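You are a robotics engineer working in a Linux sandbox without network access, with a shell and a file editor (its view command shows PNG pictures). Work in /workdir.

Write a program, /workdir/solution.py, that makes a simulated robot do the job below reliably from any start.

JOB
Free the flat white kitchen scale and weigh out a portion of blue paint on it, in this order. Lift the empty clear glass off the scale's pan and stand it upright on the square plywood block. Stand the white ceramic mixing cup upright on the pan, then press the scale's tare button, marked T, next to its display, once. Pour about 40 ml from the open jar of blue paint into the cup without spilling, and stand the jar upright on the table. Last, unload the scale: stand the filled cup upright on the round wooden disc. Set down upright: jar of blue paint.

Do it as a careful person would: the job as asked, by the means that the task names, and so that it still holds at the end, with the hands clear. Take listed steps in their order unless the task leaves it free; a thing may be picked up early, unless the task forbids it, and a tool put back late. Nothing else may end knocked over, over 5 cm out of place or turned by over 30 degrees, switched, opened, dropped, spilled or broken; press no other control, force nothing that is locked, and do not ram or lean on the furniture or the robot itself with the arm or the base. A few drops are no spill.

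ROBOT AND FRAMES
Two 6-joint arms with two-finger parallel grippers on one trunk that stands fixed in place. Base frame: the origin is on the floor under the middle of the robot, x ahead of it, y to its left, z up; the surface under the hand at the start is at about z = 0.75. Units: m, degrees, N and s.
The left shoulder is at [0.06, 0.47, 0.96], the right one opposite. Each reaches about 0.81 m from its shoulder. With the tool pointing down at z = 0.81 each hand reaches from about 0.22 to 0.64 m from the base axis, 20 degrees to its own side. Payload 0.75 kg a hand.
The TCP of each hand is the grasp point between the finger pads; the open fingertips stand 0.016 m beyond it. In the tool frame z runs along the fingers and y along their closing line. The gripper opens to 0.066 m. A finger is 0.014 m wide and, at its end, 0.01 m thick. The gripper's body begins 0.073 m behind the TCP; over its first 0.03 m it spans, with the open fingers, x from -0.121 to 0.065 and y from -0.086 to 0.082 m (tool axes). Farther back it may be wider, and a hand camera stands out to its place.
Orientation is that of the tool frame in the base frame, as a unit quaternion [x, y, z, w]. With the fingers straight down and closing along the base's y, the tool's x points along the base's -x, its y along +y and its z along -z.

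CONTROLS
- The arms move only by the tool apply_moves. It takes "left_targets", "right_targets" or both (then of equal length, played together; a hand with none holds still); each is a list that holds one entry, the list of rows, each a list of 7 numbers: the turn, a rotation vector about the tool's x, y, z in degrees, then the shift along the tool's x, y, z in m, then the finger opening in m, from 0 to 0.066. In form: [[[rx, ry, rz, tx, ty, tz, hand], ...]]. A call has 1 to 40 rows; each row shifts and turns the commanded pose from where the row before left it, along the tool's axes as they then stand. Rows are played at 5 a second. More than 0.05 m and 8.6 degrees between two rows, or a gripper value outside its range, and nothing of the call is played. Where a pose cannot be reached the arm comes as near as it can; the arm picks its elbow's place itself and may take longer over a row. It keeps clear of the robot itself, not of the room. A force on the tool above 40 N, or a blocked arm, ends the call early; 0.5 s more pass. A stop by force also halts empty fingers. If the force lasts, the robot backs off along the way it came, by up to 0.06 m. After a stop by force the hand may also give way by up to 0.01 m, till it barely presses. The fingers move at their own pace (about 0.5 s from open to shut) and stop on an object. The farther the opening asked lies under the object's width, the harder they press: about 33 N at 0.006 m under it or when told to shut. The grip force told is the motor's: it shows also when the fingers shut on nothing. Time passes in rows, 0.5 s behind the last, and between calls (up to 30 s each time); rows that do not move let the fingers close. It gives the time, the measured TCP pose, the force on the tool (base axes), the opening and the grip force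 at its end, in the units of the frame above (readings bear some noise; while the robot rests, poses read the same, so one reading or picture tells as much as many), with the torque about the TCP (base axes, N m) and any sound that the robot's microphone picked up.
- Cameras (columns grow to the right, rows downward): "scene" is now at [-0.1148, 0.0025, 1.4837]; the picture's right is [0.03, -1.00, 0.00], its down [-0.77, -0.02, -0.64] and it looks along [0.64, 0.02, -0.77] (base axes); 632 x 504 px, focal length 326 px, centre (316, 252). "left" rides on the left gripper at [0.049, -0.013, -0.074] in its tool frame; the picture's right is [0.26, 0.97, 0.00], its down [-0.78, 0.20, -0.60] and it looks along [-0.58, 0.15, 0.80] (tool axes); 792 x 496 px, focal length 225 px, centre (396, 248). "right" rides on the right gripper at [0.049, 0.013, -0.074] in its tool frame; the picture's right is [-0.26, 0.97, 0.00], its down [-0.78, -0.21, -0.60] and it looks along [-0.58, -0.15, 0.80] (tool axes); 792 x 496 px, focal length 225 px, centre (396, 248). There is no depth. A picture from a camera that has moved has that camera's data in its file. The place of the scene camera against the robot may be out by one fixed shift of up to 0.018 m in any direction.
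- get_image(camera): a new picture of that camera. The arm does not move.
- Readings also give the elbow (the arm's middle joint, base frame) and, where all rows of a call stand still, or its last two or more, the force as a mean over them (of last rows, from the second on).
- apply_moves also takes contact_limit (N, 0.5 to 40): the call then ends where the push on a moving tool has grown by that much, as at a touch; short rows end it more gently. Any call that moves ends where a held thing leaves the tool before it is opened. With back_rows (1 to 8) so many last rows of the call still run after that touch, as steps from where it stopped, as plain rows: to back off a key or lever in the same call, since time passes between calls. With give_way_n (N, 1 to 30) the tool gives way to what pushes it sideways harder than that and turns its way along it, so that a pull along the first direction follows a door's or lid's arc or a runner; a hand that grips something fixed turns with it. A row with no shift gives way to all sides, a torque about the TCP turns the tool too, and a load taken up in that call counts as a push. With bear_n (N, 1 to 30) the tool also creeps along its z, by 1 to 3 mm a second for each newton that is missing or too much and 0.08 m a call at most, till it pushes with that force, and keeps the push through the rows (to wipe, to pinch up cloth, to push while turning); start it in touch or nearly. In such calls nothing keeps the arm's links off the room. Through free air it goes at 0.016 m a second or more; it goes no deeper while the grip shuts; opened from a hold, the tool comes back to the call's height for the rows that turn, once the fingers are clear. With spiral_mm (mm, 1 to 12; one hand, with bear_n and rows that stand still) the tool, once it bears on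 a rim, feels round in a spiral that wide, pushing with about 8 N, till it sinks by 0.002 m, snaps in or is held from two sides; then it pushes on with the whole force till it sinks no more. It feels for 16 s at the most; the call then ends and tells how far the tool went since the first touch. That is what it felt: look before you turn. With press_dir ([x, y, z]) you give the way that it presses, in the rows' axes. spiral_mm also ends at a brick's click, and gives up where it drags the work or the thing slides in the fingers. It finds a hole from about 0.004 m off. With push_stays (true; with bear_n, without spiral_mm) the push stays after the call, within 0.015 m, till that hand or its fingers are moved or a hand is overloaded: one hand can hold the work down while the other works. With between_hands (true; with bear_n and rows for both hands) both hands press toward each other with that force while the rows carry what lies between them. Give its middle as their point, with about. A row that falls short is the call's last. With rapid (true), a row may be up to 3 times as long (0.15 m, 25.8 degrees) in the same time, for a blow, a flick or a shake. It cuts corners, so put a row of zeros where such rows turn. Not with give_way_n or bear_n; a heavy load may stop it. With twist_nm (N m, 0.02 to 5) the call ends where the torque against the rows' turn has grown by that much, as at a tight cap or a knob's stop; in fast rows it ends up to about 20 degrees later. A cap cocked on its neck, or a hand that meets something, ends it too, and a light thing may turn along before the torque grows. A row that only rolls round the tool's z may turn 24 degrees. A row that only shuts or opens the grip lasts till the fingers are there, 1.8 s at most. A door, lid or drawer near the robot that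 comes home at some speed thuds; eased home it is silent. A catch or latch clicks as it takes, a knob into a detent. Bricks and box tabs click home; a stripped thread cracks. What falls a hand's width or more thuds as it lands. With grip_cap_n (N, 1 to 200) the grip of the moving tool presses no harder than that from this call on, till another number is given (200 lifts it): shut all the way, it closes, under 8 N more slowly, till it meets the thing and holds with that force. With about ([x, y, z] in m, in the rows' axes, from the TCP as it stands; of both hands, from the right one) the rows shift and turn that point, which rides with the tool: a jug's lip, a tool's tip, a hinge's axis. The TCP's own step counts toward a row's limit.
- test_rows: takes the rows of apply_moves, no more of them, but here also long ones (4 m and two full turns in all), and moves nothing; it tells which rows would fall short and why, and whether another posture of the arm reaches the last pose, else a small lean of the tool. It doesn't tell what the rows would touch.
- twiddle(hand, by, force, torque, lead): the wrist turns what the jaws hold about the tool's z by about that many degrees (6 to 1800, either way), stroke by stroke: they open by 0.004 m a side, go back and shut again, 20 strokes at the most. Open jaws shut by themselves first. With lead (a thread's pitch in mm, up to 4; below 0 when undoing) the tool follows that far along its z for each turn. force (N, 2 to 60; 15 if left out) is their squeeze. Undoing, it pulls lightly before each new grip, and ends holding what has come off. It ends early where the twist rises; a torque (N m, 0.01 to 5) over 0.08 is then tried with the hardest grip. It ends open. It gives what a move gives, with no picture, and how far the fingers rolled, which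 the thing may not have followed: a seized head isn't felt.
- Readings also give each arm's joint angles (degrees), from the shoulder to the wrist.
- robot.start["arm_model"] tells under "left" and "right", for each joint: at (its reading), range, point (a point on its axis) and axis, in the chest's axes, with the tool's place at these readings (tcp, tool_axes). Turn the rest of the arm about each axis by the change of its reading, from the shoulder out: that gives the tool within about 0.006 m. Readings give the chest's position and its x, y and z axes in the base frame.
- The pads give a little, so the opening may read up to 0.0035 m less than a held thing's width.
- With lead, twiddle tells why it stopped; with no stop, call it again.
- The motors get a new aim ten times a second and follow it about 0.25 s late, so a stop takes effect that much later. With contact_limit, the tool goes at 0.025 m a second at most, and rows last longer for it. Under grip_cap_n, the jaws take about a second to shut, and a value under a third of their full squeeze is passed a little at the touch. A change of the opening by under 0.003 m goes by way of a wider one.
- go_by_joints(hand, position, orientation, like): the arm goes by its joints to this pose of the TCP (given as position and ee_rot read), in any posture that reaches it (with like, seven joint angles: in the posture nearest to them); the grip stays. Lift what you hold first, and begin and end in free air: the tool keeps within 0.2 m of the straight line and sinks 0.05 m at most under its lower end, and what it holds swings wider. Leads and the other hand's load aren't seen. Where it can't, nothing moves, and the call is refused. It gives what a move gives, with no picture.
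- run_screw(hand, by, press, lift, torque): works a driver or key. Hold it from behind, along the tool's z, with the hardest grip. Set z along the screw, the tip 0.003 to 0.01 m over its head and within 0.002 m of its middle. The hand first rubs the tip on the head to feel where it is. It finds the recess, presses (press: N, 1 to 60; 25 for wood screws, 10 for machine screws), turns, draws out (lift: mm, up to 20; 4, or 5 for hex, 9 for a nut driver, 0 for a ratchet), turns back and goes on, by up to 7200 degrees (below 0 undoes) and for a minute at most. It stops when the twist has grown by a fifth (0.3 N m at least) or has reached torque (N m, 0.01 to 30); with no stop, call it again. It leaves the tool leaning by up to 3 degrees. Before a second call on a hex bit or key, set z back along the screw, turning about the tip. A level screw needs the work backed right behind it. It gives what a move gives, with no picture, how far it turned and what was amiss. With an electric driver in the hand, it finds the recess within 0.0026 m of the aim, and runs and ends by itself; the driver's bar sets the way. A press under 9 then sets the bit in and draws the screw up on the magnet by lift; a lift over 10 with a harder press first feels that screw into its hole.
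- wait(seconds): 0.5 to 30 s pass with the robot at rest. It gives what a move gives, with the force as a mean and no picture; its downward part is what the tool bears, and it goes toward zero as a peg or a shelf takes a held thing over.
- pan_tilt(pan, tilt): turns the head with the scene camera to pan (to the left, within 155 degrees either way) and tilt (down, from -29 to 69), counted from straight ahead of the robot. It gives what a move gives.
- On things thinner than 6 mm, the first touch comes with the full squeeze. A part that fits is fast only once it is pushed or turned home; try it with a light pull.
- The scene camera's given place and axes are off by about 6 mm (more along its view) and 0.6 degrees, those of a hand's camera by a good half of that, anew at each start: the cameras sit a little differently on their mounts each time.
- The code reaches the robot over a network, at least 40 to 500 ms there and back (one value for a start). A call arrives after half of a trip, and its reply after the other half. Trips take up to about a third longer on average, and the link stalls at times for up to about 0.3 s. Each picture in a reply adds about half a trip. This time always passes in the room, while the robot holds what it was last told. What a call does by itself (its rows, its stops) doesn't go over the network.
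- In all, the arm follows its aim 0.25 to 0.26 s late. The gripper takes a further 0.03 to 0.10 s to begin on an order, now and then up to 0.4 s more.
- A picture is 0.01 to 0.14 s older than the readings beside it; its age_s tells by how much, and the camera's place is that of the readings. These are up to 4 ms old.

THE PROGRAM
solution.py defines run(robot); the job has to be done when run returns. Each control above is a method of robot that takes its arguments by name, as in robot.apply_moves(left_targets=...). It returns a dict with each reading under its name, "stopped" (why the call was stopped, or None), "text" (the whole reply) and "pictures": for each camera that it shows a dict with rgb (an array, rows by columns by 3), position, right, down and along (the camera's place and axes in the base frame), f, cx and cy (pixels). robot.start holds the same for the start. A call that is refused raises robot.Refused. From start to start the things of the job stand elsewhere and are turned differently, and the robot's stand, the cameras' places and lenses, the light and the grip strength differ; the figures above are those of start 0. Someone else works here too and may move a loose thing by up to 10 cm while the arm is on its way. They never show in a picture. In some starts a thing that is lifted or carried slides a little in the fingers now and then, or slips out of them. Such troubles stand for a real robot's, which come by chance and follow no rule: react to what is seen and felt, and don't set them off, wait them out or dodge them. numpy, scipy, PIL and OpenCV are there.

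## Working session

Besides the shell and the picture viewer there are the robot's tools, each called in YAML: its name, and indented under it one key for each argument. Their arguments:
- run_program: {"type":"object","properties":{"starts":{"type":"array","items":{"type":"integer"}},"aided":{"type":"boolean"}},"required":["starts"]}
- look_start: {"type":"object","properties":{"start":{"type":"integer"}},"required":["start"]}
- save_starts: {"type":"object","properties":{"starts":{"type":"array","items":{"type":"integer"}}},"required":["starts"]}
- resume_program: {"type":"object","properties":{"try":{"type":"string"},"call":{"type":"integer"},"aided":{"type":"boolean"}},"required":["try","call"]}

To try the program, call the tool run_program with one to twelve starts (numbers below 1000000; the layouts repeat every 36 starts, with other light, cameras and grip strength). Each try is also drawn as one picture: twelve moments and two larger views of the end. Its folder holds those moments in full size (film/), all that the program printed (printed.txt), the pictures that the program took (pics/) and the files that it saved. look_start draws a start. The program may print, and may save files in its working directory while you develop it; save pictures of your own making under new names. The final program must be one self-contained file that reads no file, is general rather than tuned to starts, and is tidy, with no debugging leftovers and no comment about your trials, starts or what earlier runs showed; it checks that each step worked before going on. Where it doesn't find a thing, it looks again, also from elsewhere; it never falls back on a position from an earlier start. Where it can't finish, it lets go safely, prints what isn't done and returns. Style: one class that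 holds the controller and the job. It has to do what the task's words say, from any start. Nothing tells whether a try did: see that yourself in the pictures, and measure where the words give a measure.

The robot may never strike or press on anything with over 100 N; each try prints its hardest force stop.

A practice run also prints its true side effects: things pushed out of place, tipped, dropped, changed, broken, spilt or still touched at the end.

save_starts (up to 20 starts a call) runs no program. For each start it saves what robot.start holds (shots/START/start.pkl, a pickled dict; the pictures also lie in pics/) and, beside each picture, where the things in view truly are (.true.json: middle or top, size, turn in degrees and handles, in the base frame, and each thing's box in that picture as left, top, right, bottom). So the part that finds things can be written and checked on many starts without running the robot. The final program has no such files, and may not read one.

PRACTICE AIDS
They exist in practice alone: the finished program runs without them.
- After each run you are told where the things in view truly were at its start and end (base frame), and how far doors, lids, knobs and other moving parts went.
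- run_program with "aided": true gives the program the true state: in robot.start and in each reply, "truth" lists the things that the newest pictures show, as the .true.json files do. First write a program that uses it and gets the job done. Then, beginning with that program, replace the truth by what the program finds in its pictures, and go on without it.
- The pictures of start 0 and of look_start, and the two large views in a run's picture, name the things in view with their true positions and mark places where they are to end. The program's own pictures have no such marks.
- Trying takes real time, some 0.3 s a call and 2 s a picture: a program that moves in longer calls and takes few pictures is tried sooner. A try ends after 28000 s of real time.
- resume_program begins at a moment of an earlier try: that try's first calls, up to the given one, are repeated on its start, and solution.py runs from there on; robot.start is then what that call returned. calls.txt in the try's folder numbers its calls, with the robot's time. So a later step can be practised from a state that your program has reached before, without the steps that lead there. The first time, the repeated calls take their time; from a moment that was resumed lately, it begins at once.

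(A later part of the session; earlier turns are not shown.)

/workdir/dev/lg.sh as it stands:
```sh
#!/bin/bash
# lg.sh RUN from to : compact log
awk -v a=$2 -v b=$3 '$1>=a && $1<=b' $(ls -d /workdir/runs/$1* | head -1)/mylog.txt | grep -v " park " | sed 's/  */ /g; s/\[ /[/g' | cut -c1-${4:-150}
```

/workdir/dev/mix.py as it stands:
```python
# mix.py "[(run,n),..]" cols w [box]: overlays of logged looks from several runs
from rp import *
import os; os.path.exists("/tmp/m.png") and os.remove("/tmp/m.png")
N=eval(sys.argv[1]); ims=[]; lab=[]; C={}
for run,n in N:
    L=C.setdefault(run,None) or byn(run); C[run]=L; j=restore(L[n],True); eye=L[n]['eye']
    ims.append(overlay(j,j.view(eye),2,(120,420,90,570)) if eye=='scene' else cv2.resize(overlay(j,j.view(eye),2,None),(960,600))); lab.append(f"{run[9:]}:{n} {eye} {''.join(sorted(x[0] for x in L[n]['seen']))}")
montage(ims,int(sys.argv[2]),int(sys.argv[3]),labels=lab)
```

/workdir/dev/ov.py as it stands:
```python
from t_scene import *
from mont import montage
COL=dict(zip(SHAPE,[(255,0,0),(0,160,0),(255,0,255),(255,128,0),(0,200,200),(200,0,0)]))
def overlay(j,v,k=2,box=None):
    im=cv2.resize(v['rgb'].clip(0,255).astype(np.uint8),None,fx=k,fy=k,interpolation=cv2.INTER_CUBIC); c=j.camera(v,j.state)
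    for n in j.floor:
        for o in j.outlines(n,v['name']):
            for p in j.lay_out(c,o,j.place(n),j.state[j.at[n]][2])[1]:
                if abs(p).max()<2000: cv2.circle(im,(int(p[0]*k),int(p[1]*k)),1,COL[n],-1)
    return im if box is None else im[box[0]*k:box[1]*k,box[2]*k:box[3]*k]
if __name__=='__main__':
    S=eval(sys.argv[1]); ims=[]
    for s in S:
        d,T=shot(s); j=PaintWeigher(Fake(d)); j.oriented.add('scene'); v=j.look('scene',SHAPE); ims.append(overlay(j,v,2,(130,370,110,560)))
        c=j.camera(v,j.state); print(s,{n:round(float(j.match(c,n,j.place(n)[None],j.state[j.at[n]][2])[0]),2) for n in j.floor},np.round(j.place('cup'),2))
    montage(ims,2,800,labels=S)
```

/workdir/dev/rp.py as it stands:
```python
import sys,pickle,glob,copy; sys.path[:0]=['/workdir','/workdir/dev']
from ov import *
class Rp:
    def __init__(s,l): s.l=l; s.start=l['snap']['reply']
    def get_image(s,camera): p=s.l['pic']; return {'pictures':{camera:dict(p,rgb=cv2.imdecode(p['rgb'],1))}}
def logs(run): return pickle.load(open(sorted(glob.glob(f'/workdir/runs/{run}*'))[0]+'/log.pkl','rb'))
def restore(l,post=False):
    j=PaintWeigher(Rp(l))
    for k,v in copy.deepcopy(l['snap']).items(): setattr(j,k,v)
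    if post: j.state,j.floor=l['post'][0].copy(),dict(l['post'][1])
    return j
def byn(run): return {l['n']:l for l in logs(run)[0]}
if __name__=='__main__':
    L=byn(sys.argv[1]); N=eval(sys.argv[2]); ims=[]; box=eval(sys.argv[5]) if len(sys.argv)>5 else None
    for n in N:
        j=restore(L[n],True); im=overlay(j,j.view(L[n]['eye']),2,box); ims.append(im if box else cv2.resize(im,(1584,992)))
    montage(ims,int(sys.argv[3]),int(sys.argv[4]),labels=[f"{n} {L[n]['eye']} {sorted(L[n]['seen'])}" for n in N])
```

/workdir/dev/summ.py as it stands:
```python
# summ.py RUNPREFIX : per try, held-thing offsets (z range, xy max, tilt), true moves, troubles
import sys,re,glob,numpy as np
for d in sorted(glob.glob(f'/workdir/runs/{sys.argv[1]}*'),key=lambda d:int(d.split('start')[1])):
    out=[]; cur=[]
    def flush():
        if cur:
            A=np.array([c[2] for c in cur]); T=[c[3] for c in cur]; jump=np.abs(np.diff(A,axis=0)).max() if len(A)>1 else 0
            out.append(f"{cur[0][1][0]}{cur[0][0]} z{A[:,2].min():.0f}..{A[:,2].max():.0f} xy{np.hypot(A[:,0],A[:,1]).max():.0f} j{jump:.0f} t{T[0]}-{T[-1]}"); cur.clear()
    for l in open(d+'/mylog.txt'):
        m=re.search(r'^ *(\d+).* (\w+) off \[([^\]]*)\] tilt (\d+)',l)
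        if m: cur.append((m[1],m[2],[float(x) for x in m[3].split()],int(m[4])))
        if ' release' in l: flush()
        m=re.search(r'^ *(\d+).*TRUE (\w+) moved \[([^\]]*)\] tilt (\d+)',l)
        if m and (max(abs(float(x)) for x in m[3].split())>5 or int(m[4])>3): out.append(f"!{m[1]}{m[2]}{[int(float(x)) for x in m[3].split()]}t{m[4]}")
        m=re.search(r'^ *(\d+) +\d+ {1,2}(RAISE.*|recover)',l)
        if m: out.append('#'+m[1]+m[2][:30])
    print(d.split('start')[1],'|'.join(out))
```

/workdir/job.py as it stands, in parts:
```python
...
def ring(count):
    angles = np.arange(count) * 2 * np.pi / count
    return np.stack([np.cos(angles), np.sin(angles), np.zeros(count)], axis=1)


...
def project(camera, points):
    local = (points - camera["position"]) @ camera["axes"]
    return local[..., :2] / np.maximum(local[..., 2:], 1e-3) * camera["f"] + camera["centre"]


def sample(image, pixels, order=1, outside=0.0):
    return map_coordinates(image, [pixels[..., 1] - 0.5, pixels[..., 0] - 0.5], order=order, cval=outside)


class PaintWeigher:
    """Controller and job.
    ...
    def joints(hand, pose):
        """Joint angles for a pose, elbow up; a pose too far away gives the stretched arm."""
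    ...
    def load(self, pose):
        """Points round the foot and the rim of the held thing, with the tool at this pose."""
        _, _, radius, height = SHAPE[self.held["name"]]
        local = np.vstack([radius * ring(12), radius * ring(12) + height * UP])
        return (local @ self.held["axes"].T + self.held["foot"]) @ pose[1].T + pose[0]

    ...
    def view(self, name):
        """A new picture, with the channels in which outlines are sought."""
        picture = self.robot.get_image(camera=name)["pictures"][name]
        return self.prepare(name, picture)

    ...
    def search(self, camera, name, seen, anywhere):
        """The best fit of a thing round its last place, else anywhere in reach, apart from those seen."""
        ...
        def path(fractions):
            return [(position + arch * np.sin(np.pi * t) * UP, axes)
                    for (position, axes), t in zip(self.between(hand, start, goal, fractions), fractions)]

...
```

```bash
cd /workdir/dev; python summ.py 017; grep -h FAKE ../runs/017_start116/mylog.txt; ./lg.sh 017_start116 37 135 165
```

```text
59 g24 z-19..-18 xy4 j1 t1-1|g51 z-14..-13 xy2 j2 t0-1|c80 z-9..-7 xy3 j2 t3-1|j127 z-19..-4 xy17 j7 t0-0|c187 z-2..0 xy3 j2 t3-2
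60 !15glass[-24, -80, 0]t0|g39 z-21..-19 xy7 j2 t1-0|c67 z-14..-11 xy6 j2 t3-0|j111 z-10..1 xy13 j3 t1-0|c177 z-15..-12 xy6 j2 t5-1
61 #24recover|g22 z-0..7 xy7 j11 t1-2|c53 z-4..-2 xy5 j1 t3-2|j101 z-8..2 xy12 j6 t1-1|c169 z-12..-8 xy5 j2 t4-1
63 g25 z-11..-8 xy9 j2 t1-0|g50 z-2..1 xy4 j2 t1-0|c84 z-12..-10 xy2 j2 t3-0|#115recover|#117recover|j139 z-23..-5 xy19 j8 t0-0|c210 z-7..-6 xy3 j1 t3-2
64 #36recover|g22 z-33..-20 xy21 j13 t3-6|c64 z-9..-6 xy8 j2 t3-2|j110 z-10..2 xy16 j4 t1-0|c177 z-2..-0 xy9 j3 t4-1
65 g26 z-3..-0 xy6 j4 t1-0|c56 z-13..-6 xy7 j6 t4-2|j103 z-14..-2 xy12 j6 t1-0|c171 z-4..-2 xy13 j5 t3-6
116 g26 z-18..-15 xy10 j3 t0-0|#62recover|c55 z-53..-11 xy50 j45 t4-78|!81cup[-2, -4, 0]t78|#157recover|j98 z-23..-2 xy21 j7 t1-0|#217recover|#261recover|#307recover|#353recover
127 g26 z-19..-17 xy12 j5 t1-1|c55 z-8..-6 xy8 j3 t3-1|j104 z-18..-17 xy7 j2 t0-0|j131 z-13..-3 xy9 j4 t0-0|!198cup[6, -2, 1]t2|c199 z-12..-10 xy8 j3 t3-1
 21    76   FAKE slide 0.018
 50   138   FAKE slide 0.0098
 93   224    FAKE slide 0.01
 37 111 mv r 2 [269.8 -277.2 814.8] lag [2.4 2.6 6.4] F [0.6 0.4 6. ] w 65.7 
 38 114 mv r 8 [275.4 -286.3 871.5] lag [-3.4 0.3 -2.8] F [-1.9 1.8 -8.5] w 65.7 
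 39 116 mv r 6 [275.7 -323.6 931. ] lag [-2.7 -0. -4.5] F [-0.3 2.1 -10. ] w 65.7 
 40 116 look right block[0.2 1. ]e[3. -7.8] glass[-1.5 -3.8]e[3.9 -7.5] q [0.7 0.2 -0.3 -3.8 -0.7 2.1]
 40 116 pick cup ('left', 10, 1) -16.964231927368406
 41 124 mv r 28 [296.5 -490.3 1019.3] lag [-2.9 0.1 -7.3] F [1.9 1.4 -8.4] w 65.7 
 42 127 mv l 10 [407.8 380.5 910.5] lag [-2.9 0.6 1.7] F [-11.3 3. 1.6] w 36.0 
 43 127 look left scale[-0.1 -0.3]e[8.6 -4.9] cup[-0.4 -1.8]e[10.3 -2.2] q [1. 0.2 -0.1 -3. -2.4 -1.6]
 44 131 mv l 7 [391.5 399.7 852.4] lag [1.4 -3.8 4. ] F [2.4 -0.1 6.1] w 36.0 
 45 131 look left scale[-0.3 0.2]e[8.3 -4.8] cup[0.3 -0.1]e[10.6 -2.3] q [1. 0.1 -0. -3. -2.4 -1.6]
 46 133 mv l 3 [392.1 401.6 840.3] lag [1.1 -4. 3.8] F [-1.6 -1. 5.6] w 36.0 
 47 135 mv l 3 [394.2 396.7 817.9] lag [2.3 -2.6 4.6] F [3.1 0.7 5.5] w 36.0 
 48 137 mv l 3 [394.5 393.9 796.6] lag [2. -4.4 3.7] F [1.3 -1.3 5.9] w 36.0 
 49 138 TRUE cup moved [3. -2. 1.] tilt 1
 49 138 mv l 2 [394.2 393.6 795.9] lag [1.7 -4.7 3. ] F [-5.3 -0.7 7. ] w 3.5 
 50 138 FAKE slide 0.0098
 51 141 mv l 2 [394.8 393.7 795.4] lag [2.3 -4.6 2.5] F [-0.2 -0.2 5. ] w 36.4 
 52 142 mv l 2 [392.3 392.5 803.7] lag [-6.5 -3.8 -9.9] F [-1.2 0.1 -9.8] w 36.4 
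 53 144 mv l 2 [394. 394.6 805.8] lag [-6.8 -2.9 -9.9] F [-1.2 0.5 -11.3] w 36.4 
 54 145 TRUE cup moved [0. -2. 1.] tilt 2
 54 145 mv l 2 [394.6 393.6 807.5] lag [-6.2 -3.9 -8.2] F [-1.9 0.1 -0.6] w 2.8 
 55 147 mv l 6 [395.7 399.2 841.2] lag [-4.2 -3.1 -10. ] F [-0.6 -0.3 -11.8] w 2.7 cup off [-7. 2.2 -10.7] tilt 4 
 57 151 mv l 8 [407.8 384.6 908.7] lag [-2.9 -0.6 -11.5] F [0.5 1. -11.1] w 2.3 cup off [-5.5 1.2 -10.9] tilt 6 
 58 151 put [458.5 113.2 768. ] -41.83796919291297 scale
 59 158 mv l 25 [480.5 54.8 924.1] lag [1.8 1.2 0.3] F [-22.1 22.2 -6.2] w 2.3 cup off [-4.8 2.3 -12.5] tilt 7 
 60 158 look left disc[-0.9 -0.3]e[16.3 -2.8] jar[0.1 -0. ]e[7.3 -6. ] q [0.8 -0.1 0. -2.7 -2.4 -2. ]
 61 158 look scene scale[0.7 -0.2]e[8.8 -5. ] block[0.3 -0. ]e[3.6 -7.8] disc[0.7 -0.3]e[16.9 -3.1] jar[0.3 -0.1]e[7.5 -6. ] q 
 61 158 feel_down left 2.0 0.008
 62 163 mv l 12 [477.3 116.1 871.2] lag [2.2 -27.7 11.9] F [-15.8 11.7 -0.7] w 0.0 cup off [40. 29.4 -52.9] tilt 78 stopped in row 10 (left hand): the held thing lef
 62 163 RAISE the left hand was stopped (stopped in row 10 (left hand): the held thing left the tool; the commanded pose is now the measured one)
 62 163 RAISE the left hand was stopped (stopped in row 10 (left hand): the held thing left the tool; the commanded pose is now the measured one)
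 62 163 recover
 62 163 release
 63 165 mv l 2 [477.7 115.8 871.1] lag [0.4 -0.3 -0.1] F [-16.6 12.9 -0.3] w 36.0 
 64 167 mv l 5 [477.6 120.8 906. ] lag [-1.9 -1.6 -23.4] F [-1.6 -1.3 -8.2] w 36.0 
 64 167 find scale block disc jar glass cup
 65 172 mv l 24 [288.4 551.2 1025.6] lag [3.3 -3.8 -3.1] F [12.1 2.3 2.9] w 36.0 
 66 172 look scene scale[0.2 -0. ]e[9. -5.] block[0.1 -0.2]e[3.7 -8. ] disc[0.6 0.2]e[17.5 -2.9] jar[0.3 0. ]e[7.8 -6. ] glass[-1.9 -0.5]e[2.4 -8.1] cup[10. 21.3]e[-
 66 172 tare
 67 181 mv l 30 [459.4 8.4 874.6] lag [-0.1 1.5 -0.5] F [-15.4 20.1 -0.6] w 65.9 
 68 181 look left scale[0.4 -0.2]e[9.4 -5.3] disc[-0.8 -0.7]e[16.7 -3.6] jar[-0.2 0.3]e[7.6 -5.7] q [0.8 0.1 -0.1 -2.5 -2.4 -2. ]
 69 184 mv l 7 [511.8 15.1 836.1] lag [-0.3 -1.4 -0.2] F [-22.1 23.1 0.8] w 65.9 
 70 184 look left scale[0.4 -0.2]e[9.8 -5.5] disc[-0.2 -0.4]e[16.5 -4. ] jar[0. 0.1]e[7.6 -5.6] q [0.8 0.1 -0.1 -2.5 -2.4 -1.9]
 71 187 mv l 2 [513.2 14.5 837.5] lag [1.1 -2. 1.2] F [-7. 8.4 2.9] w 0.0 
 71 187 feel_down left 4.5 0.01
 72 189 mv l 3 [515. 5.2 841. ] lag [1.9 -0.9 -1.2] F [6.9 -7.6 4. ] w 0.0 
 73 190 mv l 3 [511.3 8.9 826.3] lag [-1.6 -2.7 -5.5] F [-17.2 16.9 -0.3] w 0.0 
 74 192 mv l 3 [510.9 14.3 798.5] lag [1.2 -3.2 2.9] F [-8.6 8.8 2.8] w 0.0 
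 75 194 mv l 3 [511.3 14.2 790.6] lag [1.8 -2. 0. ] F [-22.4 22.8 1.9] w 0.0 
 76 195 mv l 3 [511.2 13.8 788. ] lag [2.1 -1. 0.4] F [-14.7 15. 3.8] w 0.0 
 77 197 TRUE button 0.0005
 77 197 mv l 3 [511.8 12.7 787.7] lag [3.1 -1. 3.1] F [-5.9 7. 5.8] w 0.0 
 78 198 TRUE button 0.0019
 78 198 mv l 3 [511.9 12.5 786.1] lag [3.2 -1.2 4.5] F [-0.5 1.6 5.4] w 0.0 
 79 200 TRUE button 0.002
 79 200 mv l 3 [512. 12.4 785.8] lag [4. -0.8 7.2] F [6.9 -6.8 9.2] w 0.0 
 80 202 TRUE button 0.002
 80 202 mv l 3 [512.3 11.6 785.9] lag [4.3 -1.6 10.3] F [5.3 -4.4 10.4] w 0.0 
 81 203 TRUE cup moved [-2. -4. 0.] tilt 78
 81 203 TRUE scale moved [-3. -1. 0.] tilt 0
 81 203 mv l 4 [507.3 12.5 809.2] lag [-2.1 2.2 -26.1] F [21.6 -21.7 -3.9] w 0.0 
 82 206 mv l 7 [459.6 8.6 870.8] lag [1.9 -0.6 -24.4] F [20.6 -24.1 -0.1] w 65.7 
 83 206 look left scale[-3.4 -0.5]e[9.4 -5. ] disc[-0.1 -0.1]e[16.4 -4. ] jar[0. 0.2]e[7.7 -5.4] q [0.7 0.1 -0.2 -2.5 -2.4 -2. ]
 83 206 DISPLAY 0
 83 206 pour
 83 206 pick jar ('left', 45, 1) -32.99283691740203
 84 211 mv l 8 [354.8 -31.8 903.1] lag [1.2 -1.8 -18.2] F [8. -17. -5.1] w 65.7 
 85 211 look left scale[-1.4 0.5]e[7.9 -4.5] jar[-0.1 -0. ]e[7.6 -5.4] q [0.8 -0. 0.2 -2.8 -2.5 -1.8]
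 86 215 mv l 8 [389.5 -53.4 843.4] lag [-0.8 -0.1 0.5] F [-8. 14.6 4.8] w 65.7 
 87 216 mv l 2 [391.5 -58. 838.1] lag [-0.7 -2. -0.3] F [-7.6 15.8 4.1] w 65.7 
 88 216 look left scale[-0.3 -0.4]e[7.7 -4.9] jar[-0. 0.]e[7.5 -5.4] q [0.9 0.1 0.1 -2.9 -2.5 -1.7]
 89 219 mv l 2 [395. -61.9 834.5] lag [-0.6 -1.2 -0.7] F [-7.8 15.7 5. ] w 65.7 
 90 221 mv l 3 [403.6 -66.8 811.6] lag [0.2 -0.3 -1.9] F [-6.8 15. 6.4] w 65.7 
 91 222 mv l 3 [409.9 -72.7 795.2] lag [-0.3 -1.3 -0.7] F [-6.7 15.7 5.7] w 65.7 
 92 224 mv l 2 [410.4 -73.1 795.3] lag [0.2 -1.7 -0.6] F [-4.7 8.4 4.8] w 50.9 
 93 224 FAKE slide 0.01
 94 227 mv l 2 [410. -72.7 794.7] lag [-0.2 -1.3 -1.2] F [-6.1 10.3 4.8] w 66.1 
 95 228 mv l 2 [408.5 -70.6 799.9] lag [-1. 0.7 -25. ] F [7.7 -16.7 -10.6] w 66.1 
 96 230 mv l 2 [409.4 -72.2 805.2] lag [-2.4 6. -29.1] F [-0.8 1.5 -8.3] w 66.1 
 97 231 mv l 2 [410.1 -73. 807.7] lag [-1.7 5.2 -26.6] F [1.1 -1. -0.7] w 50.5 
 98 233 mv l 5 [408.2 -70.2 835.3] lag [-1.9 4.7 -32.3] F [-0.1 0.6 -10. ] w 50.5 jar off [-8.5 6.7 -14.3] tilt 1 
100 237 mv l 10 [359.9 -31.8 899.4] lag [2.3 -1.2 -21.8] F [7.6 -17.5 -8. ] w 50.5 jar off [-8.9 6.8 -14. ] tilt 1 
102 244 mv l 23 [418.5 79.6 970.6] lag [-1. -3.8 -1.9] F [-9.7 18.6 -3.2] w 50.4 jar off [-9. 2.2 -16. ] tilt 4 
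103 244 look left q [0.9 0.1 0.1 -2.9 -2.5 -1.7]
104 244 look scene scale[0.6 0.1]e[8.3 -4.8] block[-0.1 0.1]e[3.2 -7.5] cup[-0. 0.2]e[-28.5 -3.4] q 
105 249 mv l 7 [451.4 100.6 899. ] lag [-0.5 -3.7 2.7] F [0.5 -3.7 3.9] w 50.4 jar off [-8.9 3.6 -15.3] tilt 4 
106 255 mv r 22 [456.9 -69.5 911.2] lag [-1.9 -3.8 1.9] F [-14.5 -10.2 -0.3] w 65.7 
107 255 look right scale[-0.3 -0.4]e[8. -5.2] q [0.8 0.2 -0.3 -3.8 -0.7 2.1]
107 255 DISPLAY 0
108 260 mv l 8 [443.3 98.9 883. ] lag [-3.7 0.3 -23. ] F [0.1 -1.7 -9.1] w 50.4 jar off [-14. 0.5 -13.6] tilt 16 
109 263 mv l 9 [439.5 98.6 884.1] lag [-2.1 -2.1 -0.1] F [-16.8 16.7 -2.5] w 50.4 jar off [-17.4 -1.6 -10.5] tilt 37 
110 263 look right scale[-0. -0.1]e[8. -5.3] q [0.8 0.2 -0.3 -3.8 -0.7 2.1]
110 263 DISPLAY 0
111 266 mv l 3 [440.1 97.5 877.4] lag [-1.4 -2.7 -0.5] F [-16.2 16.5 -2.8] w 50.4 jar off [-18. -2.2 -9.6] tilt 40 
112 266 look right scale[-0. 0.1]e[7.9 -5.2] q [0.8 0.2 -0.4 -3.9 -0.7 2.1]
112 266 DISPLAY 0
113 270 mv l 2 [439.4 99. 875.1] lag [-1.1 -1.9 -0.4] F [-17.3 16.6 -3.5] w 50.4 jar off [-18.4 -2.5 -8.8] tilt 43 
114 270 look right scale[-0. 0.1]e[7.9 -5.1] q [0.8 0.2 -0.4 -3.9 -0.7 2.2]
114 270 DISPLAY 0
115 273 mv l 3 [439.9 98.4 872.3] lag [-0.4 -1.8 -0.9] F [-17.9 16.6 -2.7] w 50.4 jar off [-19. -2.7 -8.6] tilt 46 
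116 273 look right scale[-0.1 0. ]e[7.8 -5.1] q [0.8 0.2 -0.4 -3.9 -0.7 2.2]
116 273 DISPLAY 0
117 277 mv l 3 [439. 97.9 870.7] lag [-0.2 -2.2 -0.7] F [-16.4 14. -1.3] w 50.4 jar off [-19.3 -3. -7.7] tilt 49 
118 277 look right scale[-0. -0.1]e[7.8 -5.2] q [0.8 0.2 -0.4 -3.9 -0.7 2.2]
118 277 DISPLAY 0
119 280 mv l 2 [438.9 98.4 869.8] lag [-0.3 -2.1 0.1] F [-18. 15.1 -2.6] w 50.4 jar off [-19.2 -3.4 -6.4] tilt 52 
120 280 look right scale[-0. 0.1]e[7.8 -5.1] q [0.8 0.2 -0.4 -3.9 -0.7 2.2]
120 280 DISPLAY 4
121 284 mv l 3 [438.2 98.7 868.8] lag [-0.7 -2. 1.4] F [-18. 15.6 -2.4] w 50.4 jar off [-19.7 -3.5 -5.9] tilt 55 
122 284 look right scale[-0.1 -0.1]e[7.7 -5.2] q [0.8 0.2 -0.4 -3.9 -0.6 2.2]
122 284 DISPLAY 10
123 287 mv l 3 [438.7 99.4 865.2] lag [-0.6 -1.5 0.3] F [-20.4 16.6 -2.7] w 50.4 jar off [-19.3 -3.1 -4.9] tilt 58 
124 287 look right scale[0. 0.1]e[7.7 -5.1] q [0.8 0.2 -0.4 -3.9 -0.6 2.2]
124 287 DISPLAY 17
125 291 mv l 2 [438.7 98.5 864.8] lag [-0.8 -2.3 0.1] F [-20.8 17.2 -1.8] w 50.3 jar off [-20.5 -3.2 -4.1] tilt 61 
126 291 look right scale[-0. -0.1]e[7.7 -5.2] q [0.8 0.2 -0.4 -3.9 -0.6 2.2]
126 291 DISPLAY 25
127 294 mv l 3 [440.3 100. 864.1] lag [0.3 -1.7 0. ] F [-21.2 16.1 -1.3] w 50.3 jar off [-20.2 -3.7 -3. ] tilt 64 
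128 294 look right scale[0. -0.]e[7.8 -5.3] q [0.8 0.2 -0.4 -3.9 -0.6 2.2]
128 294 DISPLAY 32
129 298 mv l 2 [440. 99.3 863.7] lag [0.4 -2.1 0.4] F [-22.4 15.9 -1. ] w 50.4 jar off [-19.9 -4. -2.9] tilt 66 
130 298 look right scale[-0. -0.1]e[7.8 -5.3] q [0.8 0.2 -0.4 -3.9 -0.6 2.2]
130 298 DISPLAY 38
131 302 mv l 2 [439.4 98.8 862.8] lag [-0.2 -2.9 -0.1] F [-22.5 15.4 -0.5] w 50.4 jar off [-20.4 -3.4 -2.3] tilt 68 
132 302 look right scale[0.1 -0.1]e[7.8 -5.5] q [0.8 0.2 -0.4 -3.9 -0.6 2.2]
132 302 DISPLAY 42
133 305 mv l 2 [440.6 100.4 861.8] lag [0.3 -2. -0.8] F [-21.9 15.3 -1.2] w 50.4 jar off [-20.7 -4. -2.5] tilt 69 
134 305 look right scale[-0.1 0.1]e[7.8 -5.3] q [0.8 0.2 -0.4 -3.9 -0.6 2.2]
134 305 DISPLAY 45
135 308 mv l 2 [439.5 99.5 862.7] lag [0.5 -1.6 0.3] F [-23.7 16.5 -1.4] w 50.4 jar off [-20.5 -3.1 -1.5] tilt 69 
```

```bash
cd /workdir/dev; ./lg.sh 017_start61 11 34 165; echo; ./lg.sh 017_start63 103 124 165; echo; ./lg.sh 017_start64 20 47 165
```

```text
 11 61 look left scale[-0.4 6. ]e[4. -4.9] disc[-2.9 3.6]e[10.2 -1. ] glass[-3.3 2.8]e[3.7 -5.2] q [-0.2 -0.2 -0.3 -1.8 -1.1 0.4]
 11 61 pick glass ('right', 45, 1) 61.49025623601853
 12 77 mv l 23 [292.5 554.6 1018.6] lag [0.5 -0. -2.7] F [12.7 3.5 5.5] w 66.3 
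 13 84 mv r 33 [362.8 128.1 924.2] lag [1.4 -2.3 0.9] F [-10.1 -20.1 0.3] w 66.1 
 14 84 look right disc[4.4 5.9]e[14.6 4.9] glass[2.2 3.8]e[5.9 -1.4] q [-2.1 -0. -0. 2.7 2.6 -1.6]
 15 88 mv r 8 [378.4 163.2 859.6] lag [1.3 -1.4 2.4] F [-11.7 -26.6 1.9] w 66.1 
 16 88 look right disc[0.9 2.3]e[15.5 7.2] glass[-0.5 0.9]e[5.4 -0.5] q [-2.2 0.1 -0. 3. 2.2 -1.4]
 17 91 mv r 2 [378.6 167.4 851.7] lag [1. -1.9 2.9] F [-12.4 -27.9 1.9] w 66.1 
 18 93 mv r 3 [383.6 176.7 829.9] lag [1.1 -2.3 2.1] F [-11.4 -26.7 4.6] w 66.1 
 19 94 mv r 3 [387.4 183.9 810.7] lag [1.3 -0.9 2. ] F [-15.8 -30.3 3.6] w 66.1 
 20 96 mv r 2 [387.2 185.3 811.4] lag [1.1 0.5 2.7] F [-1.8 -3.4 4.6] w 47.2 
 22 99 mv r 7 [386.5 180.4 832.4] lag [-1.3 -5.1 -36. ] F [5.4 10.9 -8. ] w 47.2 glass off [-5.7 -0.4 0.9] tilt 1 
 24 102 mv r 11 [386.8 181.6 845.8] lag [26.6 49.7 -109.7] F [-15.4 -30.6 1.8] w 47.2 glass off [-5.2 0.2 0.4] tilt 1 stopped in row 3 (right hand): the force on the
 24 102 RAISE the right hand was stopped (stopped in row 3 (right hand): the force on the tool passed its limit at 40 N (the readings are from after the stop); the c
 24 102 recover
 25 104 mv r 7 [374.9 157. 920.9] lag [0.5 0.7 -26.7] F [14.4 27.8 -4.4] w 47.2 glass off [-5.5 -0. 0.2] tilt 1 
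 25 104 find scale block disc jar cup
 26 105 mv r 3 [360.9 131. 927.4] lag [-0. -0.4 -25.7] F [12.5 24.7 -2.6] w 47.2 glass off [-4.6 -0.2 -0.2] tilt 2 
 27 105 look scene scale[1.1 -1.9]e[7.8 -1.2] block[1. -0.8]e[4.9 -7.2] disc[1. -2.]e[16.5 5.2] jar[0.9 -0.6]e[4.3 -3.8] cup[1. 0.1]e[6.4 4.2] q 
 27 105 put [293.9 -304.2 768. ] 95.3409169750102 block
 28 115 mv r 37 [297.3 -360.5 910.8] lag [0.7 2.3 -6.9] F [11.6 0.7 -7.6] w 46.9 glass off [6.6 1.1 6.8] tilt 2 
 29 115 look right block[-7. 5.1]e[-2.1 -2.1] q [-2.3 0.4 -0.8 3.7 2.9 -1.6]
 29 115 feel_down right 2.0 0.008
 30 119 mv r 11 [277.5 -299.3 828.8] lag [3.2 3.1 2. ] F [5.2 -1.6 6.1] w 46.9 glass off [1.2 -3.5 3.1] tilt 2 
 31 120 mv r 2 [276.9 -299.7 829.6] lag [0.2 2.9 -6. ] F [11.3 2.9 -10.3] w 46.9 glass off [0.9 -3.1 3.4] tilt 2 
 32 122 mv r 3 [273.7 -298.3 812.3] lag [3.2 4.9 1.4] F [5.3 -1.4 5.5] w 46.9 glass off [0.2 -3.6 4.3] tilt 3 
 33 123 mv r 3 [272.4 -299.2 806.7] lag [1.9 5.3 0.8] F [3.2 1.2 5.1] w 46.9 glass off [0.3 -3.7 4.1] tilt 3 
 34 125 mv r 3 [272.2 -299.7 802.6] lag [1.1 5.7 1.7] F [2.9 1.2 6.1] w 46.9 glass off [1.2 -3.1 4.3] tilt 3 

103 233 mv l 6 [510.1 54.5 837. ] lag [-0.5 -0.6 2.1] F [-27.1 24.2 -1.1] w 66.3 
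104 233 look left scale[-0.5 0.3]e[2.1 -1.7] jar[-0.4 0.3]e[1.8 -2. ] q [0.9 -0.3 0.2 -1.7 0.2 -1.1]
105 236 mv l 2 [510.1 54.7 836.6] lag [-0.5 -0.4 1.7] F [-27.2 23.9 -0.7] w 0.0 
105 236 feel_down left 4.5 0.01
106 237 mv l 3 [509.1 55.4 819.8] lag [-2.9 1.8 -18.2] F [20.2 -20.6 -2.5] w 0.0 
107 238 mv l 2 [508.7 55. 803.8] lag [2.1 -3.7 8.7] F [5. -4.8 5.1] w 0.0 
108 240 mv l 3 [509. 54.8 797. ] lag [2.4 -3.9 6.9] F [6. -6.6 4.9] w 0.0 
109 241 mv l 3 [507.8 56.1 788.7] lag [1.2 -2.6 3.6] F [-13.9 11.6 3.4] w 0.0 
110 243 mv l 3 [507.6 56. 787.2] lag [1. -2.7 5.1] F [-4.6 4.1 4.5] w 0.0 
111 244 TRUE button 0.0017
111 244 mv l 3 [508.5 55.4 785. ] lag [1.9 -3.3 5.9] F [9.1 -10.2 5.1] w 0.0 
112 246 TRUE button 0.002
112 246 mv l 3 [508.5 55.4 784.6] lag [1.9 -3.3 8.5] F [-10.8 9.1 8.1] w 0.0 
113 247 TRUE button 0.002
113 247 mv l 3 [509.2 55. 784.7] lag [2.6 -3.7 11.6] F [6.7 -7.4 11.2] w 0.0 
114 249 mv l 5 [508.8 55.5 819. ] lag [-4.3 2.4 -28.5] F [-2.5 3.2 -9.2] w 0.0 
115 250 mv l 6 [506.2 52.5 836.3] lag [36.9 11.2 -64.3] F [-24.6 24.3 -0.5] w 65.9 stopped in row 3 (left hand): the force on the tool passed its limit at 40 N (the 
115 250 RAISE the left hand was stopped (stopped in row 3 (left hand): the force on the tool passed its limit at 40 N (the readings are from after the stop); the com
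115 250 recover
116 253 mv l 7 [502.3 57.9 916. ] lag [-0.6 2.1 -28.6] F [-3.3 2.6 -8.7] w 65.9 
116 253 find scale block disc jar glass cup
117 254 mv l 27 [505.6 66.9 917. ] lag [209.5 -484.9 -107.5] F [-18. 18.7 -4.3] w 65.9 stopped in row 4 (left hand): the force on the tool passed its limit at 40 N (
117 254 RAISE the left hand was stopped (stopped in row 4 (left hand): the force on the tool passed its limit at 40 N (the readings are from after the stop); the com
117 254 RAISE the left hand was stopped (stopped in row 4 (left hand): the force on the tool passed its limit at 40 N (the readings are from after the stop); the com
117 254 RAISE the left hand was stopped (stopped in row 4 (left hand): the force on the tool passed its limit at 40 N (the readings are from after the stop); the com
117 254 recover
117 254 find scale block disc jar glass cup
118 260 mv l 27 [298.1 548.9 1017.9] lag [1.5 -2.1 -6.2] F [12.9 3. 5.4] w 65.9 
119 260 look scene scale[0. 0.]e[2.1 -1.6] block[0.2 -0.1]e[0.5 -5.4] disc[0.2 0.2]e[5.2 1.9] jar[0.1 -0. ]e[1.9 -2. ] glass[0.8 -1.7]e[0.2 -6. ] cup[0. 0.3]e[2. -1.
119 260 tare
120 268 mv l 28 [471.3 38.1 878.9] lag [1.3 -1.1 4.5] F [-21.3 24.7 -2.6] w 65.9 
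121 268 look left scale[-0.1 0. ]e[2. -1.6] jar[-0.1 0. ]e[1.8 -2. ] q [0.9 -0.3 0.2 -1.7 0.1 -1.1]
122 268 look left scale[-0.1 -0.1]e[1.9 -1.7] jar[0. -0.]e[1.8 -2. ] q [0.9 -0.3 0.2 -1.8 0.1 -1.1]
122 268 DISPLAY 0
122 268 pour
122 268 pick jar ('left', 45, 1) -18.08643146672224
123 273 mv l 10 [347.6 -2.7 899.5] lag [0.8 -3. -14.2] F [8. -17.4 -5.3] w 65.9 
124 273 look left scale[-1. 0.1]e[0.9 -1.7] block[-0.5 0.2]e[-0. -5.2] jar[-0.2 0. ]e[1.6 -2. ] glass[0.9 -0.2]e[1.1 -6.1] cup[-0.3 -0.2]e[1.7 -1.4] q [0.9 -0.3 0.2 

 20 86 TRUE glass moved [2. 1. 1.] tilt 1
 20 86 mv r 2 [356.1 114. 802.9] lag [-0.4 1. 4.1] F [3.5 6.6 2.8] w 47.9 
 22 89 mv r 7 [354.2 109.2 833.8] lag [-2.4 -5.1 -25.9] F [-0.6 0.4 -9.6] w 48.4 glass off [-5.7 -3.4 -30. ] tilt 3 
 24 92 mv r 10 [343.8 90.7 923.8] lag [0.2 -1.2 -20.8] F [11.6 22.5 -1.2] w 48.4 glass off [-6. -1.7 -31.5] tilt 3 
 25 92 put [339.2 -227.7 768. ] -7.05017218763615 block
 26 98 mv r 25 [311.3 -230.1 928.6] lag [0.4 1.4 -3.3] F [7.8 10.4 -4. ] w 48.3 glass off [-12.8 0.5 -33.4] tilt 2 
 27 98 look right block[0.3 3.6]e[10.6 -4.1] jar[1.5 4. ]e[13.1 -0.6] q [0.7 -0. 0. -2.4 -1.7 1.6]
 27 98 feel_down right 2.0 0.008
 28 102 mv r 10 [338.9 -227.9 841.7] lag [-0.3 1.7 5.3] F [-2.6 -0.9 5.1] w 48.3 glass off [-11.7 0.2 -31.4] tilt 2 
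 29 103 mv r 2 [339.1 -231.7 838.9] lag [0.5 4. 5.9] F [-2.5 -2. 3.4] w 48.3 glass off [-10.9 -0. -31.5] tilt 3 
 30 104 mv r 3 [345.1 -229.5 833.6] lag [6.5 5.6 18. ] F [-4. -5.3 22.6] w 48.1 glass off [-13.5 -0.7 -30.1] tilt 4 
 31 105 mv r 3 [345.2 -229.8 831.2] lag [9.4 7.1 20.6] F [-0.4 -2.5 23.1] w 48.0 glass off [-14.4 -0.6 -27.6] tilt 3 
 32 106 mv r 3 [346.1 -229.4 828. ] lag [10.3 7.5 22.4] F [0.8 -1.7 26.2] w 48.0 glass off [-15.1 -0.1 -24.3] tilt 3 
 33 108 mv r 3 [346.1 -229.6 826.1] lag [13.5 9.3 25.5] F [4.8 0.4 27.7] w 48.0 glass off [-15.9 -0.1 -22.3] tilt 3 
 34 109 mv r 3 [347.5 -229.5 823.5] lag [14.9 9.4 27.9] F [2.3 -4.3 33.6] w 48.1 glass off [-17.1 -0.3 -20.7] tilt 2 
 35 110 mv r 3 [348. -230.5 822.7] lag [19. 10.4 32.1] F [5.3 -1.6 38.2] w 48.1 glass off [-18.4 0.6 -19.8] tilt 1 
 36 111 mv r 3 [348. -230. 822.7] lag [19. 10.9 37.1] F [-0.4 -1.2 -0.7] w 48.1 glass off [-18.4 1. -19.8] tilt 0 stopped in row 2 (right hand): the force on the too
 36 111 RAISE the right hand was stopped (stopped in row 2 (right hand): the force on the tool passed its limit at 40 N (the readings are from after the stop); the c
 36 111 RAISE the right hand was stopped (stopped in row 2 (right hand): the force on the tool passed its limit at 40 N (the readings are from after the stop); the c
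 36 111 recover
 37 113 mv r 8 [317.1 -229.6 912. ] lag [-0.8 -3.5 -8.6] F [2.2 -1.3 -10.1] w 48.1 glass off [-17.6 2.1 -20. ] tilt 0 
 37 113 find scale block disc jar cup
 38 119 mv r 26 [342.9 90. 905.2] lag [1. -3.2 -3.2] F [-10.1 -22.3 -3. ] w 48.4 glass off [-8.6 -10.9 -20. ] tilt 4 
 39 119 look scene scale[-0.2 -0.5]e[9.5 -1.7] block[-0.2 -1.1]e[10.3 -6.2] disc[1.2 -0.5]e[11. 4.4] jar[-0.1 -2.2]e[13. -2.8] cup[-0.2 0.8]e[6.6 3.2] q 
 39 119 put [339.3 -225.2 768. ] -6.7632100060826374 block
 40 126 mv r 25 [312.6 -227.4 922.3] lag [0.3 1.7 -5.7] F [7.8 10.4 -4.2] w 46.9 glass off [-20.8 0.3 -21.5] tilt 6 
 41 126 look right scale[0.7 1.4]e[10.2 -0.2] block[-1. 3.1]e[9.3 -3.1] jar[-0.7 2.5]e[12.3 -0.3] q [0.7 -0.2 0.4 -2.4 -2. 1.7]
 41 126 feel_down right 2.0 0.008
 42 129 mv r 9 [335.7 -231.5 835.1] lag [-1.4 -0.1 2.7] F [-5.1 -3.4 4.1] w 46.9 glass off [-19.7 -0.2 -20.2] tilt 8 
 43 130 mv r 2 [339.9 -228.7 838.5] lag [-1.8 -1.5 -7.3] F [4.3 9.3 -6.8] w 46.9 glass off [-19.7 0.6 -19.7] tilt 6 
 44 131 mv r 3 [341.3 -228.2 825.2] lag [2.7 2.8 7.6] F [-1.1 1.9 11.6] w 46.9 glass off [-20.5 -0.2 -20.2] tilt 6 
 45 133 mv r 3 [343.3 -227.9 825. ] lag [5.7 4.2 12.4] F [-1.5 -1. 20. ] w 46.7 glass off [-21.3 0.3 -19.9] tilt 6 
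 46 134 mv r 3 [344.6 -227.2 824.6] lag [7. 4.9 17. ] F [-2.2 -2.9 25.7] w 46.6 glass off [-21.4 0.4 -19.5] tilt 6 
 46 134 release
 47 135 TRUE glass moved [-1. -1. -2.] tilt 0
 47 135 mv r 2 [340.3 -230.2 812.2] lag [2.7 1.9 4.6] F [1.7 2.3 4.1] w 65.5 
```

```bash
cd /workdir/dev; cat > fj.py <<'E'
from rp import *
A=[]
for d in sorted(glob.glob('/workdir/runs/01[567]_*')):
    calls=pickle.load(open(d+'/log.pkl','rb'))[1]
    for n,h,c,r in calls:
        q=PaintWeigher.joints(h,(np.array(r[h+'_position']),Rotation.from_quat(r[h+'_ee_rot']).as_matrix())); F=np.linalg.norm(r[h+'_ft_force'])
        if r['stopped']: print(d[-12:],n,h,np.round(q),round(F),r['stopped'][:60])
        else: A.append((q[2],F))
A=np.array(A)
for a in range(25,90,5):
    m=(A[:,0]>=a)&(A[:,0]<a+5)
    if m.any(): print(a,m.sum(),np.round(np.percentile(A[m,1],[50,90,100])))
E
OMP_NUM_THREADS=1 python fj.py 2>&1 | grep -v start120
```

```text
017_start116 62 left [-38.  39.  67.  -7.  67.   9.] 20 stopped in row 10 (left hand): the held thing left the tool;
/017_start61 24 right [64. 62. 41. -3. 32.  1.] 34 stopped in row 3 (right hand): the force on the tool passed 
/017_start63 115 left [-44.  57.  41.   2.  74.   1.] 35 stopped in row 3 (left hand): the force on the tool passed i
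/017_start63 117 left [-43.  52.  35.   2.  85.   1.] 26 stopped in row 4 (left hand): the force on the tool passed i
/017_start64 36 right [ 54.  15. 129. -58.  33. 114.] 1 stopped in row 2 (right hand): the force on the tool passed 
25 18 [22. 32. 32.]
30 22 [14. 34. 38.]
35 73 [15. 33. 36.]
40 188 [16. 32. 38.]
45 137 [24. 31. 36.]
50 145 [19. 29. 32.]
55 211 [22. 27. 30.]
60 371 [12. 25. 30.]
65 275 [18. 24. 36.]
70 285 [19. 23. 26.]
75 357 [15. 22. 25.]
80 175 [18. 21. 26.]
85 336 [11. 20. 23.]
```

```bash
cd /workdir/dev; cat > slide.py <<'E'
from rp import *
import os
def raw(l):
    j=restore(l); h=j.held; j.held=None; v=j.view(l['eye']); j.held=h; return j,v
def load(pat):
    P=[]
    for d in sorted(glob.glob(f'/workdir/runs/{pat}*')):
        for l in pickle.load(open(d+'/held.pkl','rb')):
            j,v=raw(l); v={k:v[k] for k in ('line','hidden','red','rgb')}
            if l['first']: ref=v; rn=l['n']
            else: P.append(dict(run=os.path.basename(d)[9:],n=l['n'],rn=rn,ref=ref,new=v,held=j.held,lens=j.lens[l['eye']],off=l['off']))
    return P
if __name__=='__main__':
    P=load(sys.argv[1]); pickle.dump(P,open('/tmp/pairs.pkl','wb')); print(len(P))
E
OMP_NUM_THREADS=1 python slide.py 017; cat > sl2.py <<'E'
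from rp import *
P=pickle.load(open('/tmp/pairs.pkl','rb'))
S=np.arange(-0.004,0.036,0.001)
def wall(p,view,slides,mode):
    h=p['held']; name=h['name']; _,_,radius,height=SHAPE[name]
    hs=np.arange(-0.002,height+0.003,0.001)
    rs=np.interp(hs,(0,height),{'cup':(0.024,0.036),'glass':(0.022,0.025),'jar':(0.0275,0.0275)}[name])
    R=ring(60); local=rs[:,None,None]*R+hs[:,None,None]*UP
    eye=(p['lens']['position']-h['foot'])@h['axes']
    facing=((eye-local)*R).sum(-1)
    use=np.ones(facing.shape,bool)
    if name=='jar': use=facing>0.01
    px=project(p['lens'],(local-slides[:,None,None,None]*UP)@h['axes'].T+h['foot'])
    g=sample(view['line'],px); ok=(sample(view['hidden'],px,0,1)==0)&use
    g=gaussian_filter(g,(0,0.7,0.0)); d=np.diff(g,axis=1); ok=ok[:,1:]&ok[:,:-1]
    return np.tanh(d/mode),ok
def est(p,mode):
    a,oa=wall(p,p['ref'],np.zeros(1),mode); b,ob=wall(p,p['new'],S,mode); w=oa&ob
    c=(a*b*w).sum((1,2))/np.sqrt((a*a*w).sum((1,2))*(b*b*w).sum((1,2))+1e-6); return c
if __name__=='__main__':
  last=None
  for p in P:
    if (p['run'],p['rn'])!=last: print(); print(p['run'],p['rn'],p['held']['name'],p['held']['grip'][1:],end=': '); last=p['run'],p['rn']
    c=est(p,float(sys.argv[1])); k=c.argmax(); far=np.abs(S-S[k])>0.005
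    print(f"{-p['off'][2]*1000:.0f}>{S[k]*1000:.0f}({c[k]*100:.0f}/{c[far].max()*100:.0f})",end=' ')
E
OMP_NUM_THREADS=1 python sl2.py 0.05; grep -H FAKE ../runs/017*/mylog.txt | sed 's/.*start//; s/.mylog.txt//; s/  */ /g; s/FAKE slide//' | tr '\n' ';'
```

```text
99

116 21 glass (38, 1): 17>1(16/11) 18>2(9/8) 17>19(14/4) 
116 50 cup (10, 1): 11>14(49/29) 11>12(48/36) 12>8(38/31) 
116 93 jar (45, 1): 13>12(59/13) 14>12(57/16) 16>15(43/15) 
127 20 glass (30, 1): 17>18(15/10) 17>18(18/10) 18>18(14/9) 
127 50 cup (10, 1): 6>6(66/41) 6>6(60/35) 6>6(54/31) 
127 99 jar (0, 1): 17>22(70/23) 17>22(69/24) 
127 127 jar (45, 1): 12>13(36/17) 11>33(21/17) 12>14(35/14) 
127 194 cup (20, -1): 9>8(46/36) 10>9(42/34) 12>9(45/30) 
59 20 glass (10, 1): 18>-1(13/11) 18>20(12/10) 
59 46 glass (0, 1): 13>15(22/19) 14>28(17/16) 13>15(22/20) 
59 75 cup (0, 1): 9>8(67/44) 9>8(64/41) 9>7(48/48) 
59 122 jar (38, 1): 18>17(44/13) 18>17(28/9) 18>17(43/11) 
59 186 cup (0, 1): -1>2(75/35) 0>2(71/36) 1>4(54/49) 
60 34 glass (30, 1): 19>20(17/11) 19>3(10/8) 21>0(10/7) 
60 63 cup (0, 1): 12>10(47/42) 12>9(47/45) 14>10(40/31) 
60 107 jar (38, 1): 8>9(67/21) 8>9(49/26) 8>9(60/15) 
60 173 cup (10, -1): 13>12(55/38) 13>13(53/34) 14>13(38/31) 
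61 21 glass (45, 1): -2>0(50/8) -7>-2(16/7) 
61 52 cup (0, 1): 1>-3(49/32) 2>-4(61/29) 2>3(43/24) 
61 97 jar (45, 1): 5>5(70/21) 5>5(65/21) 7>7(53/18) 
61 165 cup (10, 1): 8>10(73/37) 9>10(74/37) 12>11(66/38) 
63 20 glass (10, 1): 10>31(11/10) 11>31(11/8) 
63 49 glass (0, 1): -1>0(48/17) -0>0(47/-0) 2>0(58/3) 
63 78 cup (0, 1): 11>13(54/52) 11>11(53/46) 11>11(43/39) 
63 134 jar (45, 1): 18>19(59/16) 19>19(47/15) 19>19(56/16) 
63 205 cup (10, -1): 7>6(61/31) 6>5(57/35) 7>7(48/19) 
64 21 glass (30, 1): 30>7(12/7) 30>10(10/8) 33>-4(11/10) 21>35(8/7) 
64 60 cup (0, 1): 7>8(72/49) 7>8(63/45) 9>8(53/30) 
64 105 jar (38, 1): 5>4(71/6) 9>9(39/20) 8>8(37/16) 
64 176 cup (0, -1): 2>3(62/34) 1>3(60/35) 1>1(44/26) 
65 25 glass (20, 1): 1>0(82/4) 0>0(69/3) 3>0(68/3) 
65 52 cup (0, 1): 6>0(42/32) 7>1(39/34) 13>13(47/36) 
65 98 jar (45, 1): 13>15(70/12) 14>15(66/10) 13>15(46/8) 
65 166 cup (20, -1): 3>6(60/19) 4>6(52/20) 2>13(42/42) 116: 21 76  0.018;116: 50 138  0.0098;116: 93 224  0.01;127: 20 63  0.018;127: 50 116  0.0042;127: 99 204  0.014;127:127 262  0.014;127:194 399  0.006999999999999999;59: 20 83  0.018;59: 46 150  0.014;59: 75 201  0.006999999999999999;59:122 279  0.018;60: 34 117  0.018;60: 63 163  0.012599999999999998;60:107 226  0.01;60:173 341  0.012599999999999998;61: 97 241  0.006;61:165 390  0.0098;63: 20 73  0.014;63: 78 190  0.0098;63:134 287  0.018;63:205 427  0.0042;64: 60 156  0.006999999999999999;64:105 224  0.006;65: 52 110  0.0042;65: 98 176  0.014;65:166 295  0.0042;
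```

```bash
cd /workdir/dev; grep -h -A4 "put .* scale" ../runs/017*/mylog.txt | grep look | cut -c1-110; OMP_NUM_THREADS=1 python mix.py "[('017_start116',60),('017_start116',103),('017_start116',66),('017_start116',83)]" 2 800
cat > fz.py <<'E'
import re,glob,numpy as np
A=[]
for d in glob.glob('/workdir/runs/01[567]_*'):
    cur=None
    for l in open(d+'/mylog.txt'):
        if 'feel_down' in l: cur=[]
        m=re.search(r' mv \w \d+ \[([^\]]*)\] lag \[([^\]]*)\] F \[([^\]]*)\]',l)
        if m and cur is not None: cur.append((float(m[1].split()[2]),float(m[3].split()[2])))
        if 'release' in l and cur: A+=[(f,d[-8:]) for z,f in cur if z>cur[-1][0]+6]; cur=None
print(len(A),np.percentile([a[0] for a in A],[50,90,99]),sorted(A)[-14:])
E
python fz.py
```

```text
 60   158   look left disc[-0.9 -0.3]e[16.3 -2.8] jar[ 0.1 -0. ]e[ 7.3 -6. ] q [ 0.8 -0.1  0.  -2.7 -2.4 -2. ]
 61   158   look scene scale[ 0.7 -0.2]e[ 8.8 -5. ] block[ 0.3 -0. ]e[ 3.6 -7.8] disc[ 0.7 -0.3]e[16.9 -3.1] j
 60   133   look left block[-0.9  0.8]e[-0.5 -7.9] disc[-8.6  5. ]e[10.  -6.2] glass[-0.6  1. ]e[-0.4 -8.6] q 
 61   133   look scene scale[0.4 0. ]e[ 3.5 -9.7] block[ 0.  -0.4]e[-0.5 -8.3] disc[ 0.8 -0.9]e[10.8 -7.1] jar
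 85   219   look left scale[-0.1  0.1]e[1.  2.2] q [ 0.9 -0.1 -0.3 -0.9  1.3 -3.8]
 72   177   look left block[0.8 1. ]e[ 7.2 -3.2] disc[-1.9  1.9]e[11.6  1.1] glass[-0.1  0.2]e[ 5. -4.] q [ 0.
 73   177   look scene scale[-0.6 -1.1]e[ 7.8 -2.5] block[-0.1 -1.1]e[ 7.  -4.4] disc[ 0.6 -1. ]e[12.3  0.1] j
 58   172   look left scale[ 0.4 -0.7]e[ 6.9 -0.4] disc[-4.3 -3.7]e[12.2  1.8] jar[ 0.4 -0.5]e[ 2.  -1.7] q [ 
 89   208   look left disc[-5.9  1. ]e[6.5 1.3] jar[-0.7  0.7]e[ 2.4 -2.8] q [ 0.9 -0.3  0.2 -1.6  0.1 -1.1]
 90   208   look scene scale[0.4 0.4]e[ 2.1 -2.4] block[ 1.1 -1.1]e[ 0.5 -5.6] disc[0.1 0.8]e[6.6 2.1] jar[0.2
 69   172   look left glass[0.  0.2]e[ 7.9 -3.2] q [-0.1 -0.1 -0.1  1.3 -1.3 -1.1]
 70   172   look scene scale[-0.4  0.1]e[ 9.5 -0.7] block[ 0.2 -0.4]e[ 9.4 -3.8] disc[0.5 0.2]e[11.5  4.6] jar
 61   124   look left scale[0. 0.]e[1.7 5.2] jar[-0.  -0.5]e[4.  3.4] q [-0.5  0.1  0.1  3.4  0.7  0.5]
438 [4.4 5.4 6.3] [(6.1, '_start17'), (6.1, '_start26'), (6.1, '_start61'), (6.1, '_start61'), (6.1, 'start123'), (6.2, '5_start7'), (6.2, 'start120'), (6.2, 'start121'), (6.3, 'start116'), (6.3, 'start120'), (6.4, '5_start7'), (6.5, 'start121'), (6.9, 'start116'), (7.5, 'start116')]
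```

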